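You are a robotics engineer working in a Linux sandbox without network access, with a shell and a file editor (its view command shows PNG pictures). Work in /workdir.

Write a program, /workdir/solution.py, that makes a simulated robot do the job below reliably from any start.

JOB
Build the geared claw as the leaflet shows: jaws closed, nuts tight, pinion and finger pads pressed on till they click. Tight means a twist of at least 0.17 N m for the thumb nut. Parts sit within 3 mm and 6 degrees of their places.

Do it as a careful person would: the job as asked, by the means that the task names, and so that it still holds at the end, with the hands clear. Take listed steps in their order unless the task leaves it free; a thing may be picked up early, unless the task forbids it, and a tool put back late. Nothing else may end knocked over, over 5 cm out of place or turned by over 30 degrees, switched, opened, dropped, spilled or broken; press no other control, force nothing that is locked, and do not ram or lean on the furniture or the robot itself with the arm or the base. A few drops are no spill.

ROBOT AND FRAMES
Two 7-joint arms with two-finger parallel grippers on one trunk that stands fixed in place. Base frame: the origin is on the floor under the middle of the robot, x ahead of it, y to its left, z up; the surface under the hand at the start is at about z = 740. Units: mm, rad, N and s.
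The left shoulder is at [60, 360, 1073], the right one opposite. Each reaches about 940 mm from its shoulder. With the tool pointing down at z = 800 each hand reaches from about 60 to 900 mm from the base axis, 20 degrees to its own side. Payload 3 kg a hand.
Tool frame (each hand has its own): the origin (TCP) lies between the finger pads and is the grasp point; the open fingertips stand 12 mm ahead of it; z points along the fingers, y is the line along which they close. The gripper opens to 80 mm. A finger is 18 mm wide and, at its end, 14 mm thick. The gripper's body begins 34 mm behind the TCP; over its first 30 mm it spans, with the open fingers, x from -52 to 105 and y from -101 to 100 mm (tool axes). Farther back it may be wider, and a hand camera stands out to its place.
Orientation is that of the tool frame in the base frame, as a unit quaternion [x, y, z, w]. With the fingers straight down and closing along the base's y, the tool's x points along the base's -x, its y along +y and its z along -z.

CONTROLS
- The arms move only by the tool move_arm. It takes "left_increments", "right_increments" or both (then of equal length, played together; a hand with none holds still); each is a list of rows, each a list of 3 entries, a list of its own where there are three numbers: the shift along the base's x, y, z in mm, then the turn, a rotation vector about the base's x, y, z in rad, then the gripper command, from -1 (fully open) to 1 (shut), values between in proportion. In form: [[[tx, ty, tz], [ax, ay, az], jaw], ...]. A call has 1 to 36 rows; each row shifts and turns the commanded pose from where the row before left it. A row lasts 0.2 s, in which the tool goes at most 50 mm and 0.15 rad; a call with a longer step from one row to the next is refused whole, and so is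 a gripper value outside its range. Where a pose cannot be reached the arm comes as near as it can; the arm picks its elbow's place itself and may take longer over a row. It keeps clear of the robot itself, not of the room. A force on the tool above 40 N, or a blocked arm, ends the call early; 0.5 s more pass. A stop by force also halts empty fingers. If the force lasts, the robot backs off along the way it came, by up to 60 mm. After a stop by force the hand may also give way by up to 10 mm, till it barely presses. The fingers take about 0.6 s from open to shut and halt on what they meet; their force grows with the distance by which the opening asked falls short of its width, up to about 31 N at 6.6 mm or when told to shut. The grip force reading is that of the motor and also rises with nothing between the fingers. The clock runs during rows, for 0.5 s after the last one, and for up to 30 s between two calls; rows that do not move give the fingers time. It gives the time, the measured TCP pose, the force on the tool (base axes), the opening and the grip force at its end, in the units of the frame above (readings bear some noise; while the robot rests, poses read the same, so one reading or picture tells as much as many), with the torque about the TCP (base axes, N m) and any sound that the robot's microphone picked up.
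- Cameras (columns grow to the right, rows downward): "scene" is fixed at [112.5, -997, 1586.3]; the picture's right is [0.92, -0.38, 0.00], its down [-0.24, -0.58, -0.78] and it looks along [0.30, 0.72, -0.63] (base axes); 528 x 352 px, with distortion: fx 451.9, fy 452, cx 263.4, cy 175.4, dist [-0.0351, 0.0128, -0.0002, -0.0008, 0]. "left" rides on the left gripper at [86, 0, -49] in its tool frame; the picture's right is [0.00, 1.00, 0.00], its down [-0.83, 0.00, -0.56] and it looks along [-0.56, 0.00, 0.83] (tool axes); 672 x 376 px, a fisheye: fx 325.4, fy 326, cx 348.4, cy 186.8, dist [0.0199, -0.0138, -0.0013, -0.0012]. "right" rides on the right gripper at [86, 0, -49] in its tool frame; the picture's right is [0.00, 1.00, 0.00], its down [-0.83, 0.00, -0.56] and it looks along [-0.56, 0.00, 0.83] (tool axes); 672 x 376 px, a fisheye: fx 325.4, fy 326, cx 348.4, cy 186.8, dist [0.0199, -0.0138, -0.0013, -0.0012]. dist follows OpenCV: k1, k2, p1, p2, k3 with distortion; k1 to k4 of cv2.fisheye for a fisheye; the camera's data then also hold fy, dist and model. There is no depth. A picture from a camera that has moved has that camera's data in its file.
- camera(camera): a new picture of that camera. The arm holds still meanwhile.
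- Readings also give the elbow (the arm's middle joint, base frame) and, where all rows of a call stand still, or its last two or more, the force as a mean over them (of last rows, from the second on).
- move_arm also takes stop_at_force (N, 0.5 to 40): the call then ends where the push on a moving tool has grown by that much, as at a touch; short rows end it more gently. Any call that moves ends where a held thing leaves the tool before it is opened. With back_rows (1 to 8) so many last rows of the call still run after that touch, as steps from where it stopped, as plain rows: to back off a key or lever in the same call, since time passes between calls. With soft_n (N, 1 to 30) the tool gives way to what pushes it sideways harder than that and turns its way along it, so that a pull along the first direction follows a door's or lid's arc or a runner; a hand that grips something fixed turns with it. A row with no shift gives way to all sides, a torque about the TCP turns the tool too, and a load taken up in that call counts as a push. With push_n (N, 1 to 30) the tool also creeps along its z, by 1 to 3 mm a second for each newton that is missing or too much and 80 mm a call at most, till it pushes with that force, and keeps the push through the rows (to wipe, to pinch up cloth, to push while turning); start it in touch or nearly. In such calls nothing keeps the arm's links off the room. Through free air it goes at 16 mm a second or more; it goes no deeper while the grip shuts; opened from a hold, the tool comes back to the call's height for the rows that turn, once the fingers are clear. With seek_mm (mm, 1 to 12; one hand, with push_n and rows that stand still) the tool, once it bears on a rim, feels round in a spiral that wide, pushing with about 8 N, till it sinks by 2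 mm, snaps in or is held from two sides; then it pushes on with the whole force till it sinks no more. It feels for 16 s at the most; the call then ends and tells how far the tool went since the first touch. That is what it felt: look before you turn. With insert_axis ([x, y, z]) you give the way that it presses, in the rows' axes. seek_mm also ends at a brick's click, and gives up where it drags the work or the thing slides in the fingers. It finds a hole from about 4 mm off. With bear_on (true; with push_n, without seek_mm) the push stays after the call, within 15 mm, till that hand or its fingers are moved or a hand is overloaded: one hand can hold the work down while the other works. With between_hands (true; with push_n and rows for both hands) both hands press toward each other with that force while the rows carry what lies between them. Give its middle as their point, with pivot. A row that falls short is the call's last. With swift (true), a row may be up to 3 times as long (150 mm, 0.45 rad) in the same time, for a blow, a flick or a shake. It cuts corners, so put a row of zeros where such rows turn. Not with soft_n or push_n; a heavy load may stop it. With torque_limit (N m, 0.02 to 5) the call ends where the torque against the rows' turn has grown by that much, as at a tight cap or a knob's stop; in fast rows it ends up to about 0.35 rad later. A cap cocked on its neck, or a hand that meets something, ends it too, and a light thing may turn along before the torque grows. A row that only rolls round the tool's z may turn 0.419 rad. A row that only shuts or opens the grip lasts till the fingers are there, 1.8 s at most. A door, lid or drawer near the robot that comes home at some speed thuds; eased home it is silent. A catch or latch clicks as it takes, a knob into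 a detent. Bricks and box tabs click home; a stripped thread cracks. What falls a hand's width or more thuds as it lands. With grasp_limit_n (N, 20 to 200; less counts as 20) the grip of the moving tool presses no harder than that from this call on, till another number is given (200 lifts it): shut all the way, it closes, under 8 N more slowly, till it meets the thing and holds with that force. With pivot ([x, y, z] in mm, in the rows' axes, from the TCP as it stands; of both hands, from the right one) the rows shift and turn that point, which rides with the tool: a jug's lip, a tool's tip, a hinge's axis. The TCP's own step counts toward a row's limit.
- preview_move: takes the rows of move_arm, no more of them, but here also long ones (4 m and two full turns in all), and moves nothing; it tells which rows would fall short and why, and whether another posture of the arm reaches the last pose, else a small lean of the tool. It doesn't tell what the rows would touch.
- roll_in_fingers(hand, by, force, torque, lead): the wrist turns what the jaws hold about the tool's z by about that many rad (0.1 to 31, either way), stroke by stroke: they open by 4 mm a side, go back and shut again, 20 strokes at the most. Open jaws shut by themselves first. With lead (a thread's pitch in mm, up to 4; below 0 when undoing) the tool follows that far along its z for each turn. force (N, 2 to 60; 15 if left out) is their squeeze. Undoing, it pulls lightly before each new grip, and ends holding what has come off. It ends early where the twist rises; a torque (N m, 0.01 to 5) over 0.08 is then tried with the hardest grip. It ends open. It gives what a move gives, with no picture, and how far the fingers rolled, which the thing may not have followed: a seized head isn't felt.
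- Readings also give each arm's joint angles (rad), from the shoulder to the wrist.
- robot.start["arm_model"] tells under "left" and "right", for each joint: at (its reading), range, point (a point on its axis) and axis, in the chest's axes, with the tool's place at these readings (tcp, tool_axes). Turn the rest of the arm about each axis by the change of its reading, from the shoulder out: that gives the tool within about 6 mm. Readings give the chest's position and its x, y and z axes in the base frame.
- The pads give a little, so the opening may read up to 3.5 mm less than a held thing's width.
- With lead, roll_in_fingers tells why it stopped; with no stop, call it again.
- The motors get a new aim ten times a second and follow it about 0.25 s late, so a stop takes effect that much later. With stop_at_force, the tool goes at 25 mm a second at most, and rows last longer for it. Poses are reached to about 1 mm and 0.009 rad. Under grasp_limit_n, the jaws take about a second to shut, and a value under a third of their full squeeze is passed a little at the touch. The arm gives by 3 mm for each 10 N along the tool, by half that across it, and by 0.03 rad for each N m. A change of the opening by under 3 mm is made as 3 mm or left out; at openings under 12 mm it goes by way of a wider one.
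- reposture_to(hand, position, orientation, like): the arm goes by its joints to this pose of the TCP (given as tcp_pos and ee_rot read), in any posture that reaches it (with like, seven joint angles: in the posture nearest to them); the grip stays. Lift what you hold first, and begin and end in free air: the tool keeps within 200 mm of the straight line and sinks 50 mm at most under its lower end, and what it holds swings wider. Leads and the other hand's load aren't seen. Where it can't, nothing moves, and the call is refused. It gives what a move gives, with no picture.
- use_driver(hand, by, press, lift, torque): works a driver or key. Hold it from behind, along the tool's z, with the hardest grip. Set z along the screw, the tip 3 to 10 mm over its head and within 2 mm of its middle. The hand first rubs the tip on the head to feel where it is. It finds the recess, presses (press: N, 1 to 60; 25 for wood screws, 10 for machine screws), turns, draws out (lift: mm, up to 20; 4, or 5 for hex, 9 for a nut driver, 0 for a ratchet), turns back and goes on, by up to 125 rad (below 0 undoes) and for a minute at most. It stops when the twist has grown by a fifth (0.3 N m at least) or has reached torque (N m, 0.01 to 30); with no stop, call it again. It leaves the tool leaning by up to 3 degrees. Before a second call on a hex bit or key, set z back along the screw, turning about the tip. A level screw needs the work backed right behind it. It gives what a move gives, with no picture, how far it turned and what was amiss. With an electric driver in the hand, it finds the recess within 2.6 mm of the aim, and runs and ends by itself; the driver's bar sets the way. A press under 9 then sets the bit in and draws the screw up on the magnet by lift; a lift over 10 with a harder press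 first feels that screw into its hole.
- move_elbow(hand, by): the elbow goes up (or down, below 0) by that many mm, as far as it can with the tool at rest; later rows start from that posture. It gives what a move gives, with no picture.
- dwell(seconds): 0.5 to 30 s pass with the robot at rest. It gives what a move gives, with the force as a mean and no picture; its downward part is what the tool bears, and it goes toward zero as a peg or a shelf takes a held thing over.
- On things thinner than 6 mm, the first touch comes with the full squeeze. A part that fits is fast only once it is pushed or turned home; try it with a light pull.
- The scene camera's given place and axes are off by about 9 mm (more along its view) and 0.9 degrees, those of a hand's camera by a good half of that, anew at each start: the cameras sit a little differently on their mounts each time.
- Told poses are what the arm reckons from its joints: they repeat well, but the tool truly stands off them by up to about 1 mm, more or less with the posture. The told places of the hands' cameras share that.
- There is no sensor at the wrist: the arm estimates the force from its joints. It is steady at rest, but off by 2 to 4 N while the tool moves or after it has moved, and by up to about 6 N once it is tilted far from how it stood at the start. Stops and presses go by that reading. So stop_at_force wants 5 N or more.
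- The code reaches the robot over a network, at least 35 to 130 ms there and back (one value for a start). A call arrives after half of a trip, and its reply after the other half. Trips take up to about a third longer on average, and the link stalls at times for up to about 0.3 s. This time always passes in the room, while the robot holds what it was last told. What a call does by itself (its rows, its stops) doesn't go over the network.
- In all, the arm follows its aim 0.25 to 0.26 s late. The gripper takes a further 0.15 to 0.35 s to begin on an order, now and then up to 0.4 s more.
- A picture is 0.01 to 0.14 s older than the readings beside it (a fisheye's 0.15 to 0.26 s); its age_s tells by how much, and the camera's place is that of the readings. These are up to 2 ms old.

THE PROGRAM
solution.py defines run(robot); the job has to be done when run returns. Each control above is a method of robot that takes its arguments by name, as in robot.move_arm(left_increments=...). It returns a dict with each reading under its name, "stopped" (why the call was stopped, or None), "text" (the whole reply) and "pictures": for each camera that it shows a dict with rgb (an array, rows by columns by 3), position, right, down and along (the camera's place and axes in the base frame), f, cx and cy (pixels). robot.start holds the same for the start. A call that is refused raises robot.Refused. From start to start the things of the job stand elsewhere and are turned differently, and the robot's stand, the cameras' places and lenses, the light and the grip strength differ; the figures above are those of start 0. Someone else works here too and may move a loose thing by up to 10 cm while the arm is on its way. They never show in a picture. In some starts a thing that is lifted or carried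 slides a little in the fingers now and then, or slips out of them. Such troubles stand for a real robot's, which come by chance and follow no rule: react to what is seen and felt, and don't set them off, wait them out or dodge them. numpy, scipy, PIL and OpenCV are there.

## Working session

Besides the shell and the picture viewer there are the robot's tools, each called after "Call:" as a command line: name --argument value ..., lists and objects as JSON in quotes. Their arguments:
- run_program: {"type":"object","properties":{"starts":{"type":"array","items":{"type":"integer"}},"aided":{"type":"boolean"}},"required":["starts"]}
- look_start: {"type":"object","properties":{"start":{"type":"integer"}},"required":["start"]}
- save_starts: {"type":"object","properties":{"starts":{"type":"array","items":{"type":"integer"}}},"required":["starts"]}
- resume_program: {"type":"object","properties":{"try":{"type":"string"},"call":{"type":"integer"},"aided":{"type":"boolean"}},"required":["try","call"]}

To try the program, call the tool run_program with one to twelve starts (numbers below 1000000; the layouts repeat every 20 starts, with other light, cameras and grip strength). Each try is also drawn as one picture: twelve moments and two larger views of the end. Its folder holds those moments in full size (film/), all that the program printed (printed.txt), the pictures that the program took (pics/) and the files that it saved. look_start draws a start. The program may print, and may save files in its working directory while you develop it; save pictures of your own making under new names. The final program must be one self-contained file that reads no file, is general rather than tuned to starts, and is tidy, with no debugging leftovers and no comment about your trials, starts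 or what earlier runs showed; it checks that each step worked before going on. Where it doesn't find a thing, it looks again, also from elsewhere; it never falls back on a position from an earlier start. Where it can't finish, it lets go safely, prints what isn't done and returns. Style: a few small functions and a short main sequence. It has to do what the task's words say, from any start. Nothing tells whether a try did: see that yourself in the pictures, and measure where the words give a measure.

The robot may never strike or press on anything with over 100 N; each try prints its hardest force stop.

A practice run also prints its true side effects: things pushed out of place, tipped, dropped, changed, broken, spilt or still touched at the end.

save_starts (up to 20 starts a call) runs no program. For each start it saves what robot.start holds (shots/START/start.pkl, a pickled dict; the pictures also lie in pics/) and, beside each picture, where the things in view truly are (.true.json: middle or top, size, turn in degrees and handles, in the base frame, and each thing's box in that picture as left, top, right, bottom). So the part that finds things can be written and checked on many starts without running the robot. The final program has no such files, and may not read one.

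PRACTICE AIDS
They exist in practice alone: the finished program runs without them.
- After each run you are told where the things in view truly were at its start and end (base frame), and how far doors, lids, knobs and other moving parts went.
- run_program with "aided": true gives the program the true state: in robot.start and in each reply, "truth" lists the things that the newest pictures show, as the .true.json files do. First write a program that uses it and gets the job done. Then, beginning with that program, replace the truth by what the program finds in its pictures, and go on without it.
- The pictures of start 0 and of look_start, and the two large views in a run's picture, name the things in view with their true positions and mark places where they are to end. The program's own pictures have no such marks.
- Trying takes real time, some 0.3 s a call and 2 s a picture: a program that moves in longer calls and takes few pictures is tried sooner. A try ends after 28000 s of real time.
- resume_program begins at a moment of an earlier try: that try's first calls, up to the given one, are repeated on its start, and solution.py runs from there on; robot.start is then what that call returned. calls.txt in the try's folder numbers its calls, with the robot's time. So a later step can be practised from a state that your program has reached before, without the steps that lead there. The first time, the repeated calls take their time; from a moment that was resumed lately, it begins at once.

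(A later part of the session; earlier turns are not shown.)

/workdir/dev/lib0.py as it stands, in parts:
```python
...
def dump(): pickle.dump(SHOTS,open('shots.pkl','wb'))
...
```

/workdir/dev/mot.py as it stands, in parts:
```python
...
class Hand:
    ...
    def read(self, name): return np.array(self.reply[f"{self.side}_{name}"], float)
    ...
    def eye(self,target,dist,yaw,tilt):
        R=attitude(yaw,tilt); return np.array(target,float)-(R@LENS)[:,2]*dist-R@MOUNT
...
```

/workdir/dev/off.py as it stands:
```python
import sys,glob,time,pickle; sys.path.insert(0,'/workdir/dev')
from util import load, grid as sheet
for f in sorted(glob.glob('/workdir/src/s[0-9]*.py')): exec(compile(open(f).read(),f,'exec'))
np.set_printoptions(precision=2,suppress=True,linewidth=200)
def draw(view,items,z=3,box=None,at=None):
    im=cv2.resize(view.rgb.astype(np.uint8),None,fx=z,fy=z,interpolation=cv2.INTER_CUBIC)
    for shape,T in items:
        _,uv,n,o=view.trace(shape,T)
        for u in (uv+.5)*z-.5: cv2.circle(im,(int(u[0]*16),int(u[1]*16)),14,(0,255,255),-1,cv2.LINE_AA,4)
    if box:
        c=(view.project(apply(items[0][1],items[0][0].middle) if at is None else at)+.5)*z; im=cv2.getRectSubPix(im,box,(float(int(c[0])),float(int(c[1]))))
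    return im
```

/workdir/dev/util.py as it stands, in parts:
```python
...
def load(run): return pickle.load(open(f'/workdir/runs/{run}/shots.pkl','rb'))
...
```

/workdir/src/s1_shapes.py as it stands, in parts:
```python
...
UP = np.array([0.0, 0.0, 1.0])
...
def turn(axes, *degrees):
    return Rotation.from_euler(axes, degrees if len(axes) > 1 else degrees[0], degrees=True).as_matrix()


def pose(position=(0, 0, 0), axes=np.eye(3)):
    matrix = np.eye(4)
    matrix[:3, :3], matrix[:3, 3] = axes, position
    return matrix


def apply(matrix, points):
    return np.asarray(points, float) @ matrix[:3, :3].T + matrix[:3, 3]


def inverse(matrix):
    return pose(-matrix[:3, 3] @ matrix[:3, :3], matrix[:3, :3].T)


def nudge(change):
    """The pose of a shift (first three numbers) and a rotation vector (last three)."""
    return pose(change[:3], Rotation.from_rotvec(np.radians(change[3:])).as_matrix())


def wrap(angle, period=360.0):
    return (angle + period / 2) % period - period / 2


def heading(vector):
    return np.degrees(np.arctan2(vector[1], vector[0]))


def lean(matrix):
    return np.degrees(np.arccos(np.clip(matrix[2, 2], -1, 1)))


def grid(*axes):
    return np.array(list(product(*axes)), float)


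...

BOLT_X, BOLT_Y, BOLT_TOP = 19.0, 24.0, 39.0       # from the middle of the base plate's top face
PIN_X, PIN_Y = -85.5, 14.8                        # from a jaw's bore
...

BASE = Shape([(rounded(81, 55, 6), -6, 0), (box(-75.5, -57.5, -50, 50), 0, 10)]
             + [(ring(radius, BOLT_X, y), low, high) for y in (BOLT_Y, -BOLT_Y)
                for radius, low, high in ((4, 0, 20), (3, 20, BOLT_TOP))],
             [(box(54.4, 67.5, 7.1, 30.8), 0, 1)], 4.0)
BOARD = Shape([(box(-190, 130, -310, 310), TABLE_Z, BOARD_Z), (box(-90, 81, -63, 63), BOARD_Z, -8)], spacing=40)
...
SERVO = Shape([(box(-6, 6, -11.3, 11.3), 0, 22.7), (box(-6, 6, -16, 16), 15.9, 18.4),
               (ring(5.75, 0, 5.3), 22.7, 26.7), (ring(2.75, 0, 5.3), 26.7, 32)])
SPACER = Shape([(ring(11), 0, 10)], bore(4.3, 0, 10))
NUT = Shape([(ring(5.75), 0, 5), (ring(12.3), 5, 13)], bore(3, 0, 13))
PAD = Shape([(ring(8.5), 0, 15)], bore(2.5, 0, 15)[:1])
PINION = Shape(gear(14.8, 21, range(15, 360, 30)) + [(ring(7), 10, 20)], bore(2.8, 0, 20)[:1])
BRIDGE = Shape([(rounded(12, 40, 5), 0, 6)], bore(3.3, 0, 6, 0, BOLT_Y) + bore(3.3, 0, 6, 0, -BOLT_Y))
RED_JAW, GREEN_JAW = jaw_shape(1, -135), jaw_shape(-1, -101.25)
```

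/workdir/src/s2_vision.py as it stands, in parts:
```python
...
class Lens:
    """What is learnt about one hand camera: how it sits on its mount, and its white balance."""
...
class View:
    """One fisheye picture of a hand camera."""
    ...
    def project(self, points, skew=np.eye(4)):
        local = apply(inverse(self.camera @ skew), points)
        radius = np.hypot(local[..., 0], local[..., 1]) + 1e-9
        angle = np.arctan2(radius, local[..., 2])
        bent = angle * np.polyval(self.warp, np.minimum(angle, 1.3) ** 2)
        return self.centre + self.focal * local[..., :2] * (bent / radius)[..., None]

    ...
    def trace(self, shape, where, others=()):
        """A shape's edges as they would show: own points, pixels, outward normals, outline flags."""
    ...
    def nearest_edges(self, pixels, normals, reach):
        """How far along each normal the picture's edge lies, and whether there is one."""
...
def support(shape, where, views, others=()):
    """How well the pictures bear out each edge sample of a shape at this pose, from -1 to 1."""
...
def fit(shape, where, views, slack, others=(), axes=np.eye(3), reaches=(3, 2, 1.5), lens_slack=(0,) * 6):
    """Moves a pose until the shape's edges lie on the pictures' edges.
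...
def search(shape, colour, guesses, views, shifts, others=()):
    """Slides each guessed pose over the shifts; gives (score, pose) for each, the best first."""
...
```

View /workdir/v/a.png

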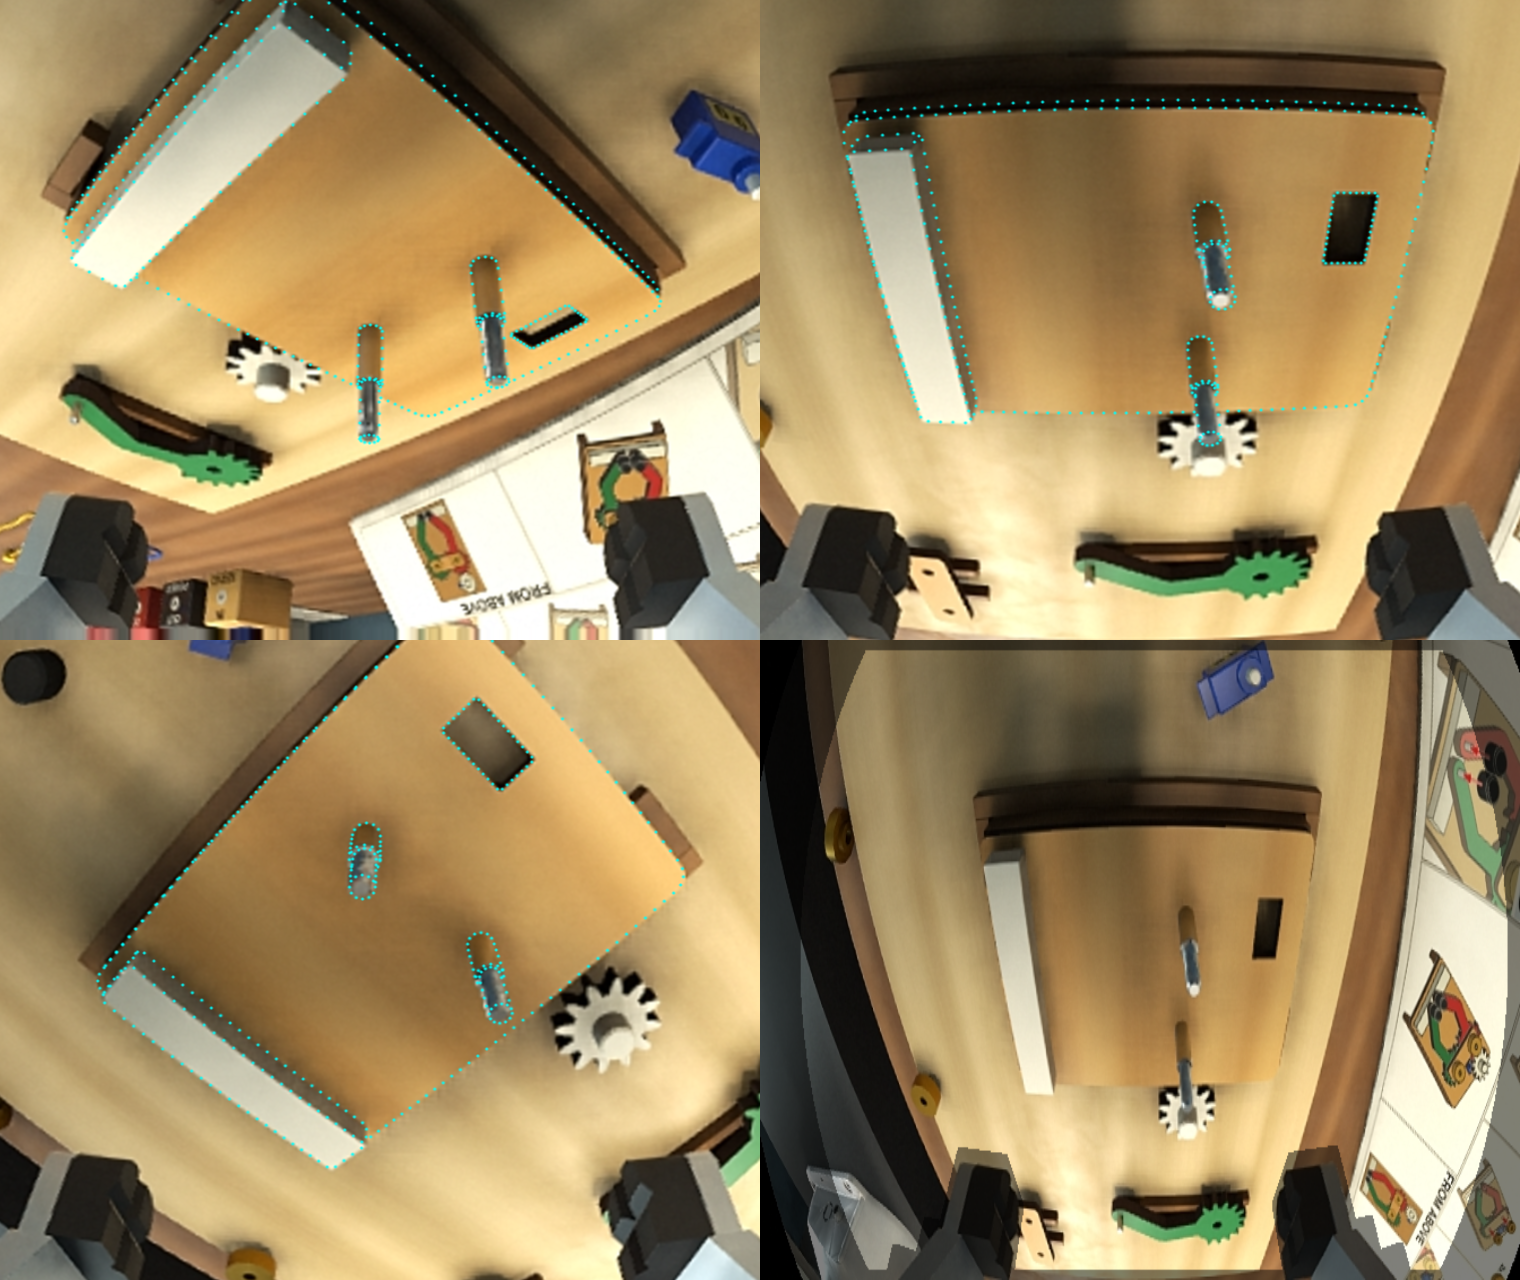

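```bash
cd /workdir; cat > /tmp/a.py <<'E'
exec(open('/workdir/dev/off.py').read())
out={}; acc={}
for r in sorted(glob.glob('runs/009_*')):
    S=load(r[5:]); B=np.array([t for t in S[0]['truth'] if t['name']=='claw base'][0]['centre'],float); B[2]=778
    for side in ('right','left'):
        L=Lens(); V=[View(s,s['tcp'],s['w'],L) for s in S if s['side']==side and s['tag'] in('cal','survey','first')]
        if len(V)<8: continue
        t=time.time()
        T=fit(BASE,pose(B),V,(9,9,5,0,0,3),reaches=(16,12,8,5,3,2,1.5),lens_slack=(8,8,8,1.5,1.5,1.5))
        print(r[-2:],side[0],T[:3,3]-B,round(heading(T[:,0]),2),L.skew[:3,3],np.degrees(Rotation.from_matrix(L.skew[:3,:3]).as_rotvec()),support(BASE,T,V).mean().round(2),round(time.time()-t,2))
        out[r[5:],side]=(L.skew,T)
        for v in V:
            if v.eye[2]>990: continue
            p,uv,n,o=v.trace(BASE,T); d,f=v.nearest_edges(uv,n,2.5)
            J=np.stack([((v.project(apply(T,p+0.1*e))-uv)*n).sum(1)*10 for e in np.eye(3)],1)
            for pi,di,fi,j in zip(p,d,f,J):
                if not fi: continue
                x,y,z=pi
                if z==-6: k='plate low'
                elif z==0 and abs(x)>80.9: k=f'plate x{np.sign(x)}'
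                elif z==0 and abs(y)>54.9: k=f'plate y{np.sign(y)}'
                elif x<-57 and abs(y)<50.1 and z in(0,10): k=f'strip z{z} '+(f'x{x}' if x in(-75.5,-57.5) else f'y{y}')
                elif 54<x<68 and z==0 and 7<y<31: k='slot '+(f'x{x}' if x in(54.4,67.5) else f'y{y}')
                elif abs(x-19)<5 and 0<z<39 and z!=20: k=f'bolt y{np.sign(y)} z{z>20}'
                else: continue
                acc.setdefault(k,[]).append([*j,di])
pickle.dump(out,open('dev/cals.pkl','wb'))
for k in sorted(acc):
    A=np.array(acc[k]); r=least_squares(lambda x:np.r_[A[:,:3]@x-A[:,3],x*.3],np.zeros(3),loss='cauchy',f_scale=.4)
    print(k,len(A),r.x,np.median(abs(r.fun)).round(2),'out',np.median(A[:,3]).round(2))
E
python3 /tmp/a.py
```

```text
22 r [ 0.11 -0.13 -0.03] 0.03 [-2.49 -0.67 -3.56] [-0.16  0.21  0.09] 0.72 0.77
22 l [ 0.27 -0.15 -0.38] 0.11 [ 4.1  -3.57 -8.23] [-0.44  0.46  0.09] 0.66 0.73
23 r [ 0.88 -0.22  0.16] 0.03 [ 1.16 -1.2  -3.9 ] [-0.14 -0.19  0.01] 0.71 0.78
23 l [ 0.36  0.05 -0.06] -0.04 [1.76 1.36 7.2 ] [0.17 0.13 0.37] 0.72 0.68
24 r [ 0.03 -0.11 -0.44] -0.03 [-1.   -2.1  -3.84] [-0.1  -0.36 -0.03] 0.75 0.73
24 l [ 0.4  -0.41 -0.05] -0.01 [ 1.95  3.19 -1.99] [ 0.07  0.52 -0.35] 0.71 0.66
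25 r [ 0.18  0.29 -0.05] -0.03 [ 4.5   3.   -1.47] [0.67 0.51 0.26] 0.7 0.76
25 l [ 0.8   0.71 -0.21] 0.04 [-1.44 -3.91 -9.11] [ 0.23 -0.   -0.95] 0.72 0.68
28 r [ 0.17  0.31 -0.4 ] -0.02 [-0.36  3.04 -2.46] [-0.25  0.44 -0.51] 0.76 0.74
28 l [ 0.2   0.19 -0.59] 0.07 [-2.22 -4.23  1.3 ] [-0.31  0.21 -0.45] 0.73 0.67
29 r [ 0.21  0.21 -0.31] 0.02 [ 0.13 -2.26  2.25] [-0.35 -0.42  0.02] 0.74 0.72
29 l [ 0.96  1.23 -0.07] 0.22 [ 2.76  1.25 -4.75] [ 0.03  0.13 -0.09] 0.71 0.75
30 r [ 0.63 -0.53  0.2 ] -0.11 [ -2.19   1.5  -12.72] [0.09 0.54 0.29] 0.72 0.79
30 l [ 0.94 -0.59  0.51] 0.04 [ 0.67 -2.09 -7.23] [-0.16 -0.23 -0.15] 0.71 0.7
31 r [ 0.19  0.56 -0.83] 0.0 [4.02 3.5  4.7 ] [0.11 0.01 0.06] 0.71 0.77
31 l [ 1.07 -0.26  0.82] 0.13 [-1.92 -0.71  5.45] [-0.05  0.15 -0.2 ] 0.71 0.73
32 r [ 0.57  0.18 -0.04] -0.01 [-3.32 -4.17  2.23] [-0.35  0.19 -0.14] 0.73 0.83
34 r [ 0.23 -0.29 -0.1 ] 0.04 [-4.91 -7.7   2.76] [0.08 0.61 0.26] 0.73 0.79
34 l [0.81 0.65 0.22] 0.07 [ 2.68 -1.13 -3.51] [0.15 0.16 0.41] 0.69 0.67
38 r [ 0.13 -0.09 -0.82] -0.1 [-2.67  1.06  7.58] [-0.04 -0.12  0.07] 0.74 0.8
38 l [ 0.66  0.29 -0.31] 0.05 [-0.78 -1.46 -1.38] [-0.33  0.19 -0.49] 0.74 0.68
39 r [0.49 0.45 0.35] 0.02 [-1.68  6.36 -6.35] [-0.04  0.31 -0.05] 0.73 0.73
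39 l [ 0.01  1.03 -0.01] 0.18 [ 1.03 -7.65 -1.44] [0.18 0.69 0.18] 0.73 0.72
bolt y-1.0 zFalse 1120 [-0.26 -0.05 -0.  ] 0.31 out -0.2
bolt y-1.0 zTrue 909 [-0.25 -0.05 -0.  ] 0.48 out -0.27
bolt y1.0 zFalse 1116 [-0.25  0.01 -0.  ] 0.28 out -0.13
bolt y1.0 zTrue 909 [-0.32  0.   -0.  ] 0.49 out -0.2
plate low 3447 [0.37 0.02 0.13] 0.29 out -0.2
plate x1.0 2577 [-0.15  0.   -0.01] 0.2 out -0.19
plate y-1.0 4018 [-0.01 -0.19 -0.08] 0.21 out 0.25
plate y1.0 4004 [ 0.07  0.2  -0.16] 0.21 out 0.24
slot x54.4 1315 [0.06 0.02 0.04] 0.18 out 0.08
slot x67.5 1336 [ 0.18 -0.   -0.25] 0.19 out 0.08
slot y30.8 714 [-0.01  0.01 -0.11] 0.19 out -0.09
slot y7.1 746 [-0.    0.08 -0.05] 0.24 out -0.03
strip z0.0 x-57.5 1422 [-0.   0.  -0.2] 0.26 out 0.15
strip z0.0 x-75.5 1150 [-0.11 -0.    1.08] 0.19 out -0.25
strip z0.0 y-12.104614562988282 90 [-0.41  0.   -1.37] 0.24 out 0.49
strip z0.0 y-16.13948608398438 90 [-0.41  0.   -1.4 ] 0.23 out 0.54
strip z0.0 y-20.174357604980457 90 [-0.42  0.   -1.38] 0.22 out 0.58
strip z0.0 y-24.209229125976563 90 [-0.46  0.   -1.41] 0.22 out 0.48
strip z0.0 y-28.244100646972655 90 [-0.47  0.   -1.4 ] 0.21 out 0.61
strip z0.0 y-32.278972167968746 90 [-0.51  0.   -1.44] 0.16 out 0.55
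strip z0.0 y-36.31384368896484 90 [-0.5  -0.   -1.35] 0.21 out 0.36
strip z0.0 y-4.034871520996099 90 [-0.41 -0.   -1.31] 0.22 out 0.42
strip z0.0 y-40.34871520996094 90 [-0.5  -0.   -1.31] 0.23 out 0.43
strip z0.0 y-44.38358673095702 90 [-0.46 -0.01 -1.29] 0.19 out 0.53
strip z0.0 y-48.418458251953126 90 [-0.47 -0.01 -1.1 ] 0.33 out 0.56
strip z0.0 y-50.0 144 [ 0.   -0.11  0.63] 0.3 out -0.22
strip z0.0 y-8.069743041992183 90 [-0.41 -0.   -1.35] 0.26 out 0.45
strip z0.0 y0.0 90 [-0.42 -0.   -1.28] 0.22 out 0.36
strip z0.0 y12.104614562988282 90 [-0.4   0.   -1.36] 0.24 out 0.24
strip z0.0 y16.139486083984373 90 [-0.4   0.   -1.39] 0.26 out 0.44
strip z0.0 y20.17435760498047 90 [-0.42  0.   -1.33] 0.27 out 0.49
strip z0.0 y24.209229125976563 90 [-0.43  0.   -1.32] 0.24 out 0.56
strip z0.0 y28.244100646972655 90 [-0.43  0.   -1.35] 0.25 out 0.63
strip z0.0 y32.278972167968746 90 [-0.45  0.   -1.31] 0.28 out 0.61
strip z0.0 y36.313843688964845 90 [-0.43  0.   -1.25] 0.26 out 0.6
strip z0.0 y4.0348715209960915 90 [-0.41 -0.   -1.25] 0.23 out 0.35
strip z0.0 y40.348715209960936 90 [-0.43 -0.   -1.28] 0.25 out 0.55
strip z0.0 y44.383586730957035 90 [-0.41 -0.   -1.23] 0.27 out 0.56
strip z0.0 y48.418458251953126 88 [-0.39 -0.01 -0.97] 0.37 out 0.55
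strip z0.0 y50.0 121 [-0.   -0.33 -0.34] 0.22 out -0.42
strip z0.0 y8.06974304199219 90 [-0.4  -0.   -1.31] 0.24 out 0.27
strip z10.0 x-57.5 2850 [0.05 0.   0.1 ] 0.16 out 0.06
strip z10.0 x-75.5 2815 [0.08 0.   0.15] 0.21 out -0.06
strip z10.0 y-50.0 455 [-0.   -0.15  0.13] 0.26 out 0.29
strip z10.0 y50.0 454 [ 0.   -0.09  0.32] 0.17 out 0.01
```

```bash
cd /workdir/src; sed -i 's/BOLT_X, BOLT_Y, BOLT_TOP = 19.0, 24.0, 39.0 /BOLT_X, BOLT_Y, BOLT_TOP = 18.6, 24.0, 39.0 /; s/rounded(81, 55, 6), -6, 0), (box(-75.5, -57.5, -50, 50)/rounded(80.7, 55.2, 6), -6, 0), (box(-75.6, -57.6, -50, 50)/; s/box(54.4, 67.5, 7.1, 30.8)/box(54.3, 67.5, 7.1, 30.8)/' s1_shapes.py
cat >> s1_shapes.py <<'E'


def attitudes(leans, step, about="y"):
    """Ways to lie: leant by each angle about one own axis, and turned to every heading."""
    return [turn("z", yaw) @ turn(about, angle) for angle in leans for yaw in np.arange(0, 360, step)]


class Kind:
    """A kind of part: its looks, the ways it may lie, and where it may be gripped.

    period is the turn that leaves it looking the same (0 if it is round). A grip is the point
    between the pads, the heading of the line on which they close, and the width there.
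    """

    def __init__(self, name, shape, colour, period, ways, grips):
        self.name, self.shape, self.colour = name, shape, colour
        self.period, self.ways, self.grips = period, ways, grips


FLAT = attitudes((0, 180), 360)
JAW_WAYS = attitudes((0, 180, 90, -90), 7.5, "x")
SERVOS = Kind("servo", SERVO, "blue", 360, attitudes((0, 90, -90), 15) + attitudes((75, -75), 15, "x"),
              [((0, 0, 21), 0, 12)])
SPACERS = Kind("spacer", SPACER, "white", 0, FLAT[:1] + attitudes((25, 50, 70, 90), 20), [((0, 0, 5), 0, 22)])
NUTS = Kind("thumb nut", NUT, "brass", 0, FLAT + attitudes((30, 50, 70, 90, 115, 145), 20), [((0, 0, 9), 0, 24.5)])
PADS = Kind("finger pad", PAD, "black", 0, FLAT + attitudes((45, 90), 20), [((0, 0, 8), 0, 17)])
PINIONS = Kind("pinion", PINION, "white", 30, attitudes((0, 180), 7.5)[:4] + attitudes((25, 90, 145), 20),
               [((0, 0, 15), 0, 14)])
BRIDGES = Kind("bridge", BRIDGE, "orange", 180, attitudes((0, 90), 7.5), [((0, 0, 3), 0, 24)])
RED_JAWS = Kind("red jaw", RED_JAW, "red", 360, JAW_WAYS, [((-32, 6.6, 5), 78.4, 16)])
GREEN_JAWS = Kind("green jaw", GREEN_JAW, "green", 360, JAW_WAYS, [((-32, -6.6, 5), 101.6, 16)])
E
cat >> s2_vision.py <<'E'


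def levelled(shape, where):
    """The nearest pose with the part's axis plumb."""
    axis = where[:3, 2] * np.sign(where[2, 2])
    pivot = pose(apply(where, shape.middle))
    return pivot @ nudge(np.r_[0, 0, 0, np.degrees(np.cross(axis, UP))]) @ inverse(pivot) @ where


def recognise(kind, middle, views, others=(), reach=12):
    """The pose of a part of this kind near a point, however it lies, and how well it is borne out."""
    shape = kind.shape
    guesses = [pose(middle - way @ shape.middle, way) for way in kind.ways]
    sideways = np.linspace(-reach, reach, 21)
    ranked = search(shape, kind.colour, guesses, views, grid(sideways, sideways, np.arange(-12, 13, 2)), others)
    found = []
    for _, where in ranked[:8]:
        where = fit(shape, where, views, (3, 3, 3, 12, 12, 12), others)
        if abs(wrap(lean(where), 180)) < 7:
            where = fit(shape, levelled(shape, where), views, (2, 2, 2, 0, 0, 5), others)
        found.append((support(shape, where, views, others), where))
    scores, where = max(found, key=lambda entry: (entry[0] - 0.25).sum())
    return where, scores.sum() / (len(scores) + 5)
E
cat > /tmp/a.py <<'E'
exec(open('/workdir/dev/off.py').read())
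K={'micro servo':SERVOS,'nylon spacer':SPACERS,'thumb nut':NUTS,'finger pad':PADS,'white pinion':PINIONS,'bridge plate':BRIDGES,'red jaw':RED_JAWS,'green jaw':GREEN_JAWS}
cals=pickle.load(open('dev/cals.pkl','rb')); rng=np.random.default_rng(0)
ims=[];labs=[]
for r in sorted(glob.glob('runs/009_*')):
    S=load(r[5:]); C=[s for s in S if 'target' in s]
    for a,b in zip(C[::2],C[1::2]):
        if a['tag'] not in sys.argv[1:] or (r[5:],a['side']) not in cals: continue
        L=Lens(); L.skew,B=cals[r[5:],a['side']]; k=K[a['tag']]; t=a['target']; c=np.array(t['centre'],float)
        V=[View(s,s['tcp'],s['w'],L) for s in (a,b)]; t0=time.time()
        T,sc=recognise(k,c+rng.uniform(-6,6,3),V,[(BASE,B),(BOARD,B)])
        e=apply(T,k.shape.middle)-c
        lab=f"{r[-2:]} t{t['tilt']}>{lean(T):.0f} s{sc:.2f}"
        print(lab,a['tag'],e,round(wrap(heading(T[:,0])-t['yaw']-90,k.period or 1),1),round(T[2,3],1),round(time.time()-t0,1))
        for v in V: ims.append(draw(v,[(k.shape,T)],2,(150,150) if k.shape.radius<30 else (440,440))); labs.append(lab)
sheet(ims,10 if k.shape.radius<30 else 4,'v/a.png',labs)
E
cd /workdir; python3 /tmp/a.py 'thumb nut'
```

```text
22 t0>0 s0.76 thumb nut [ 0.1  -0.08 -0.16] -0.5 753.3 3.7
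22 t50>114 s0.25 thumb nut [ 2.25 -7.98  0.99] 0.3 754.7 3.9
23 t90>91 s0.39 thumb nut [ 0.54 -0.01 -0.53] 0.2 751.6 3.7
23 t43>42 s0.83 thumb nut [ 0.9  -0.73 -0.35] 0.5 744.9 3.5
24 t0>0 s0.78 thumb nut [-0.26 -0.28 -0.13] 0.3 753.4 3.9
24 t180>180 s0.67 thumb nut [ 0.56 -0.13  0.88] -0.5 753.4 3.7
25 t0>0 s0.72 thumb nut [-0.12  0.31  0.19] -0.2 753.7 4.0
25 t0>0 s0.78 thumb nut [-0.03  0.46  0.14] 0.4 753.6 4.0
28 t39>39 s0.70 thumb nut [-0.49  1.11 -1.12] 0.1 743.8 3.7
28 t0>0 s0.73 thumb nut [-0.58  0.41  0.16] -0.1 753.7 4.1
29 t0>0 s0.80 thumb nut [-0.23  0.34 -0.47] -0.1 753.0 3.9
29 t90>95 s0.49 thumb nut [ 0.71  1.61 -0.84] 0.4 751.7 3.8
30 t0>0 s0.74 thumb nut [0.74 0.84 0.03] 0.2 739.5 3.7
30 t180>180 s0.61 thumb nut [ 0.22 -0.04  1.69] -0.3 754.2 3.8
31 t0>0 s0.79 thumb nut [-0.06  0.5  -0.81] 0.2 752.7 5.0
31 t0>0 s0.78 thumb nut [ 0.1   0.57 -0.8 ] 0.3 752.7 4.6
32 t90>90 s0.48 thumb nut [ 0.6  -0.06 -0.76] 0.4 751.3 4.3
32 t0>0 s0.80 thumb nut [0.3  0.05 0.06] -0.4 753.6 4.1
34 t0>0 s0.82 thumb nut [ 0.04 -0.16  0.14] 0.1 753.6 3.9
34 t180>180 s0.61 thumb nut [-0.03 -0.63  0.88] -0.2 753.4 3.9
38 t0>0 s0.80 thumb nut [ 0.21 -0.02 -1.23] 0.3 752.3 4.0
38 t60>58 s0.59 thumb nut [-0.09  0.02 -0.32] 0.3 747.2 3.8
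39 t0>0 s0.76 thumb nut [-0.02  0.76  0.56] -0.3 754.1 4.1
39 t90>88 s0.51 thumb nut [ 0.85 -0.63 -1.97] -0.0 749.8 3.9
```

View /workdir/v/a.png

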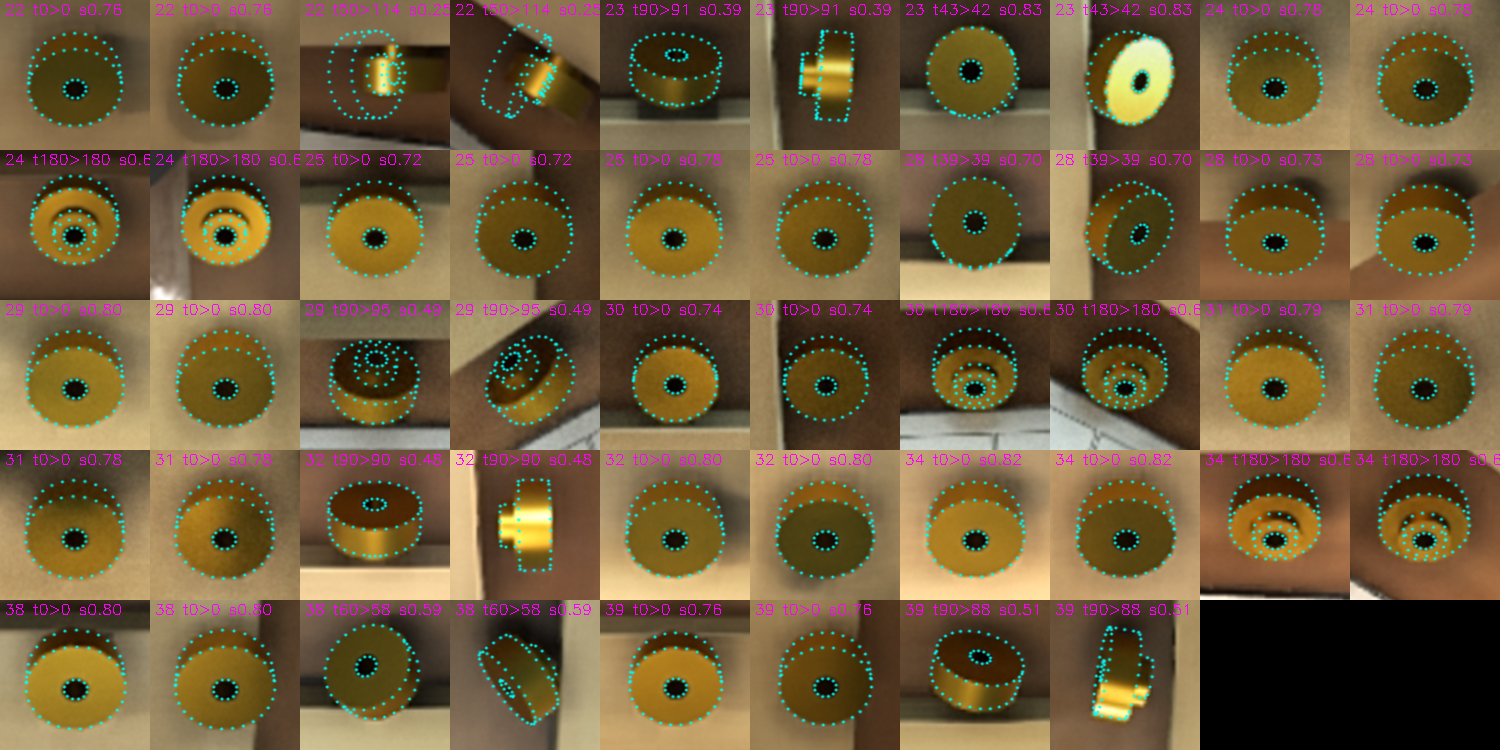

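```bash
cd /workdir; (python3 /tmp/a.py 'nylon spacer' 'finger pad' 'micro servo' 'white pinion'; cp v/a.png v/b.png; python3 /tmp/a.py 'bridge plate' 'red jaw' 'green jaw') 2>&1 | sort -k4,5 -s | cut -c1-90
```

```text
Still running in the background as job /tmp/bash_jobs.1000/3edce1d1ceec (pid 2316).
```

```bash
cd /workdir; cat /tmp/bash_jobs.1000/3edce1d1ceec/stdout | sed 's/  */ /g; s/bridge plate/br/; s/finger pad/pd/; s/green jaw/gj/; s/micro servo/sv/; s/nylon spacer/sp/; s/red jaw/rj/; s/white pinion/pn/' | paste - - ; python3 -c "
import cv2; a=cv2.imread('/workdir/v/b.png'); print(a.shape); cv2.imwrite('/workdir/v/b.png',a[:750]); a=cv2.imread('/workdir/v/a.png'); cv2.imwrite('/workdir/v/a.png',a[:880])"
```

```text
22 t0>0 s0.75 br [-0.21 -0.21 -0.45] -0.0 761.5 5.2	23 t0>0 s0.72 br [ 0.6 -0.47 0.13] 0.1 762.1 5.0
24 t0>0 s0.74 br [-0.22 -0.01 -0.61] -0.0 761.4 5.4	25 t0>0 s0.69 br [-0.03 0.43 -0.26] -0.1 761.7 5.9
28 t0>0 s0.75 br [ 0.11 0.4 -0.47] -0.0 761.5 6.5	29 t0>0 s0.78 br [-0.23 0.03 -0.52] 0.0 761.5 6.2
30 t0>0 s0.72 br [0.29 0.13 0.12] -0.1 762.1 5.2	31 t0>0 s0.72 br [ 0.01 0.53 -0.88] 0.0 761.1 6.0
32 t0>0 s0.79 br [ 0.37 -0.03 -0.34] 0.1 761.7 5.2	34 t0>0 s0.80 br [-0.03 -0.28 -0.23] -0.0 761.8 5.9
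38 t0>0 s0.77 br [-0.06 -0.08 -1.15] -0.1 760.8 5.7	39 t0>0 s0.76 br [0.43 0.5 0.43] -0.1 762.4 5.5
22 t0>90 s0.52 pd [-0.09 0.63 0.94] -0.5 761.9 1.6	22 t0>0 s0.73 pd [-0.05 -0.18 -1.55] 0.1 751.9 1.6
23 t0>0 s0.76 pd [-0.17 -0.05 -0.85] -0.2 752.6 1.7	23 t0>0 s0.78 pd [-0.01 -0.1 -1.37] -0.3 752.1 1.6
24 t0>0 s0.73 pd [ 0.12 -0.48 -1.67] 0.4 751.8 1.6	24 t0>0 s0.73 pd [ 0.06 -0.64 -1.47] -0.4 752.0 1.6
25 t0>0 s0.72 pd [-0.05 -0.06 -2.25] 0.3 751.2 1.6	25 t0>0 s0.76 pd [ 0.42 0.72 -0.63] -0.2 752.9 1.7
28 t0>0 s0.82 pd [ 0.55 0.5 -2.07] -0.1 751.4 1.7	28 t0>0 s0.78 pd [ 0.03 0.05 -2.32] 0.1 751.2 1.6
29 t0>91 s0.58 pd [0.09 1.69 1.5 ] -0.3 762.7 1.5	29 t0>91 s0.54 pd [0.23 2.23 0.71] -0.1 761.9 1.6
30 t0>0 s0.74 pd [ 0.77 0.2 -1.09] -0.0 752.4 1.5	30 t0>0 s0.74 pd [ 0.77 -0.66 -0.74] -0.3 752.8 1.6
31 t0>0 s0.77 pd [-0.27 0.81 -2.37] -0.3 751.1 1.7	31 t0>0 s0.75 pd [ 0.82 -0.57 -1.11] -0.0 752.4 1.7
38 t0>0 s0.78 pd [ 0.21 0.23 -1.32] -0.2 752.2 1.6	38 t0>0 s0.82 pd [ 0.26 0.17 -1.55] -0.5 751.9 1.7
39 t0>0 s0.79 pd [-0.08 -0.33 -0.18] -0.0 753.3 1.6	39 t0>0 s0.80 pd [ 0.1 -0.35 -0.07] -0.3 753.4 1.7
22 t0>0 s0.63 gj [ 0.32 0. -0.52] 0.1 761.0 14.5	23 t0>0 s0.63 gj [ 0.86 -0.55 -0.02] 0.2 761.5 14.7
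24 t0>0 s0.66 gj [-0.1 -0.28 -0.58] 0.1 760.9 15.1	25 t0>0 s0.61 gj [ 0.42 0.52 -0.71] 0.1 760.8 16.0
28 t0>0 s0.69 gj [ 0.62 0.36 -0.68] 0.2 760.8 16.6	29 t0>0 s0.67 gj [ 0.3 0.34 -1.44] 0.2 760.1 15.5
30 t0>0 s0.60 gj [ 1.34 0.21 -0.58] 0.1 760.9 14.6	31 t0>0 s0.64 gj [ 0.6 0.72 -1.46] 0.3 760.0 15.2
32 t0>0 s0.67 gj [ 0.72 0.1 -0.66] 0.2 760.8 15.8	34 t0>0 s0.68 gj [ 0.49 -0.18 -0.54] 0.2 761.0 15.3
38 t0>0 s0.67 gj [ 0.54 -0.03 -1.79] 0.2 759.7 15.6	39 t0>0 s0.68 gj [ 1.05 0.55 -0.23] 0.2 761.3 14.4
22 t0>0 s0.57 sv [ 0.1 -0.17 -0.79] -0.5 753.2 5.1	23 t0>0 s0.51 sv [-0.29 0.02 -0.94] 2.3 753.1 5.4
24 t0>0 s0.49 sv [-0.32 0.07 -1.47] 0.2 752.5 5.3	25 t0>0 s0.54 sv [ 0.45 0.8 -0.96] -0.1 753.0 4.9
28 t0>0 s0.43 sv [-0.17 0.12 -1.68] -0.5 752.3 5.4	29 t0>0 s0.50 sv [ 0.48 1.3 -0.9 ] -0.0 753.1 4.9
30 t0>0 s0.45 sv [ 0.8 -0.5 -0.67] -1.0 753.3 5.1	31 t0>0 s0.65 sv [ 0.81 -0.5 -0.52] 0.3 753.5 5.2
38 t0>0 s0.49 sv [ 0.34 0.27 -1.26] -1.6 752.7 5.2	39 t0>0 s0.48 sv [-0.14 -0.1 0.81] -0.7 754.8 5.0
22 t0>0 s0.82 sp [-0.09 -0.1 0.29] -0.4 754.3 2.8	22 t0>0 s0.81 sp [ 0.12 -0.1 0.08] 0.1 754.1 2.8
23 t0>0 s0.82 sp [-0.1 -0.01 -0.21] 0.1 739.8 2.9	23 t0>0 s0.88 sp [-0.15 -0.02 0.2 ] 0.4 740.2 2.9
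24 t0>0 s0.82 sp [-0. -0.41 -0.05] -0.5 753.9 2.9	24 t0>0 s0.80 sp [ 0.1 -0.36 0.17] 0.2 754.2 2.9
25 t0>0 s0.87 sp [-0.16 0.25 0.07] -0.4 740.1 2.8	25 t0>0 s0.86 sp [-0.11 0.82 0.2 ] -0.1 740.2 2.6
28 t0>0 s0.73 sp [-0.15 0.32 -0.37] -0.4 753.6 2.9	28 t180>0 s0.82 sp [-0.85 -0.08 -0.03] -0.1 740.0 2.8
29 t0>0 s0.85 sp [ 0.46 0.41 -0.13] 0.2 739.9 2.7	29 t0>0 s0.79 sp [0.39 0.43 0.02] -0.2 754.0 2.9
30 t0>0 s0.83 sp [ 0.35 -0.68 0.62] 0.0 754.6 2.8	30 t0>0 s0.83 sp [ 0.48 -0.42 0.69] 0.1 754.7 2.7
31 t0>0 s0.80 sp [ 0.73 -0.13 0.74] 0.2 754.7 2.9	31 t90>91 s0.62 sp [ 0.76 -0.44 0.34] 0.5 750.4 2.6
34 t55>56 s0.79 sp [-0.95 -1.27 2.26] -0.2 751.4 2.5	38 t0>0 s0.78 sp [0.08 0.34 0.01] 0.2 754.0 2.9
38 t0>0 s0.80 sp [0.07 0.56 0.21] -0.3 754.2 2.9	39 t0>0 s0.87 sp [-0.44 -0.64 0.82] -0.5 740.8 2.9
39 t0>0 s0.79 sp [-0.35 -0.29 1.51] -0.0 755.5 2.9	22 t0>0 s0.59 rj [ 0.64 0.05 -0.77] -0.2 760.7 14.2
23 t0>0 s0.65 rj [ 0.44 0.08 -0.44] -0.2 761.1 16.5	24 t0>0 s0.61 rj [ 0.91 -0.41 -0.8 ] -0.3 760.7 14.8
25 t0>0 s0.63 rj [ 0.74 0.8 -0.91] -0.1 760.6 16.1	28 t0>0 s0.62 rj [ 0.19 0.31 -1.27] 0.0 760.2 17.0
29 t0>0 s0.63 rj [ 0.97 1.31 -0.54] -0.0 761.0 15.5	30 t0>0 s0.62 rj [ 1.68 -0.18 -0.09] -0.2 761.4 14.6
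31 t0>0 s0.63 rj [ 0.96 -0.24 0.21] -0.1 761.7 15.7	38 t0>0 s0.64 rj [ 0.76 0.33 -0.82] -0.1 760.7 14.6
39 t0>0 s0.63 rj [ 0.36 -0.07 0.84] -0.1 762.3 14.6	22 t0>0 s0.61 pn [ 0.23 0.23 -1.5 ] 0.0 752.5 3.2
23 t0>0 s0.61 pn [ 0.6 -0.25 -0.97] 0.0 753.0 3.0	24 t0>0 s0.59 pn [-0.03 -0.58 -1.5 ] -0.4 752.5 3.2
25 t0>0 s0.53 pn [-0.11 0.65 -1.12] -0.5 752.9 3.1	28 t0>0 s0.59 pn [ 0.23 0.37 -1.9 ] -0.0 752.1 3.1
29 t0>0 s0.59 pn [-0.17 0.19 -1.68] -0.1 752.3 3.0	30 t0>0 s0.61 pn [ 0.12 0.49 -0.71] 0.5 753.3 3.0
31 t0>0 s0.54 pn [ 0.08 0.92 -2.49] -0.1 751.5 3.2	32 t0>0 s0.60 pn [ 0.36 0.16 -1.43] -0.4 752.6 3.1
34 t0>0 s0.60 pn [ 0.22 -0.37 -1.36] 0.6 752.6 3.3	38 t0>0 s0.60 pn [-0.09 0.18 -2.42] -0.0 751.6 3.5
39 t0>0 s0.59 pn [ 0.31 0.65 -0.93] 0.2 753.1 3.2	
(1950, 1500, 3)
```

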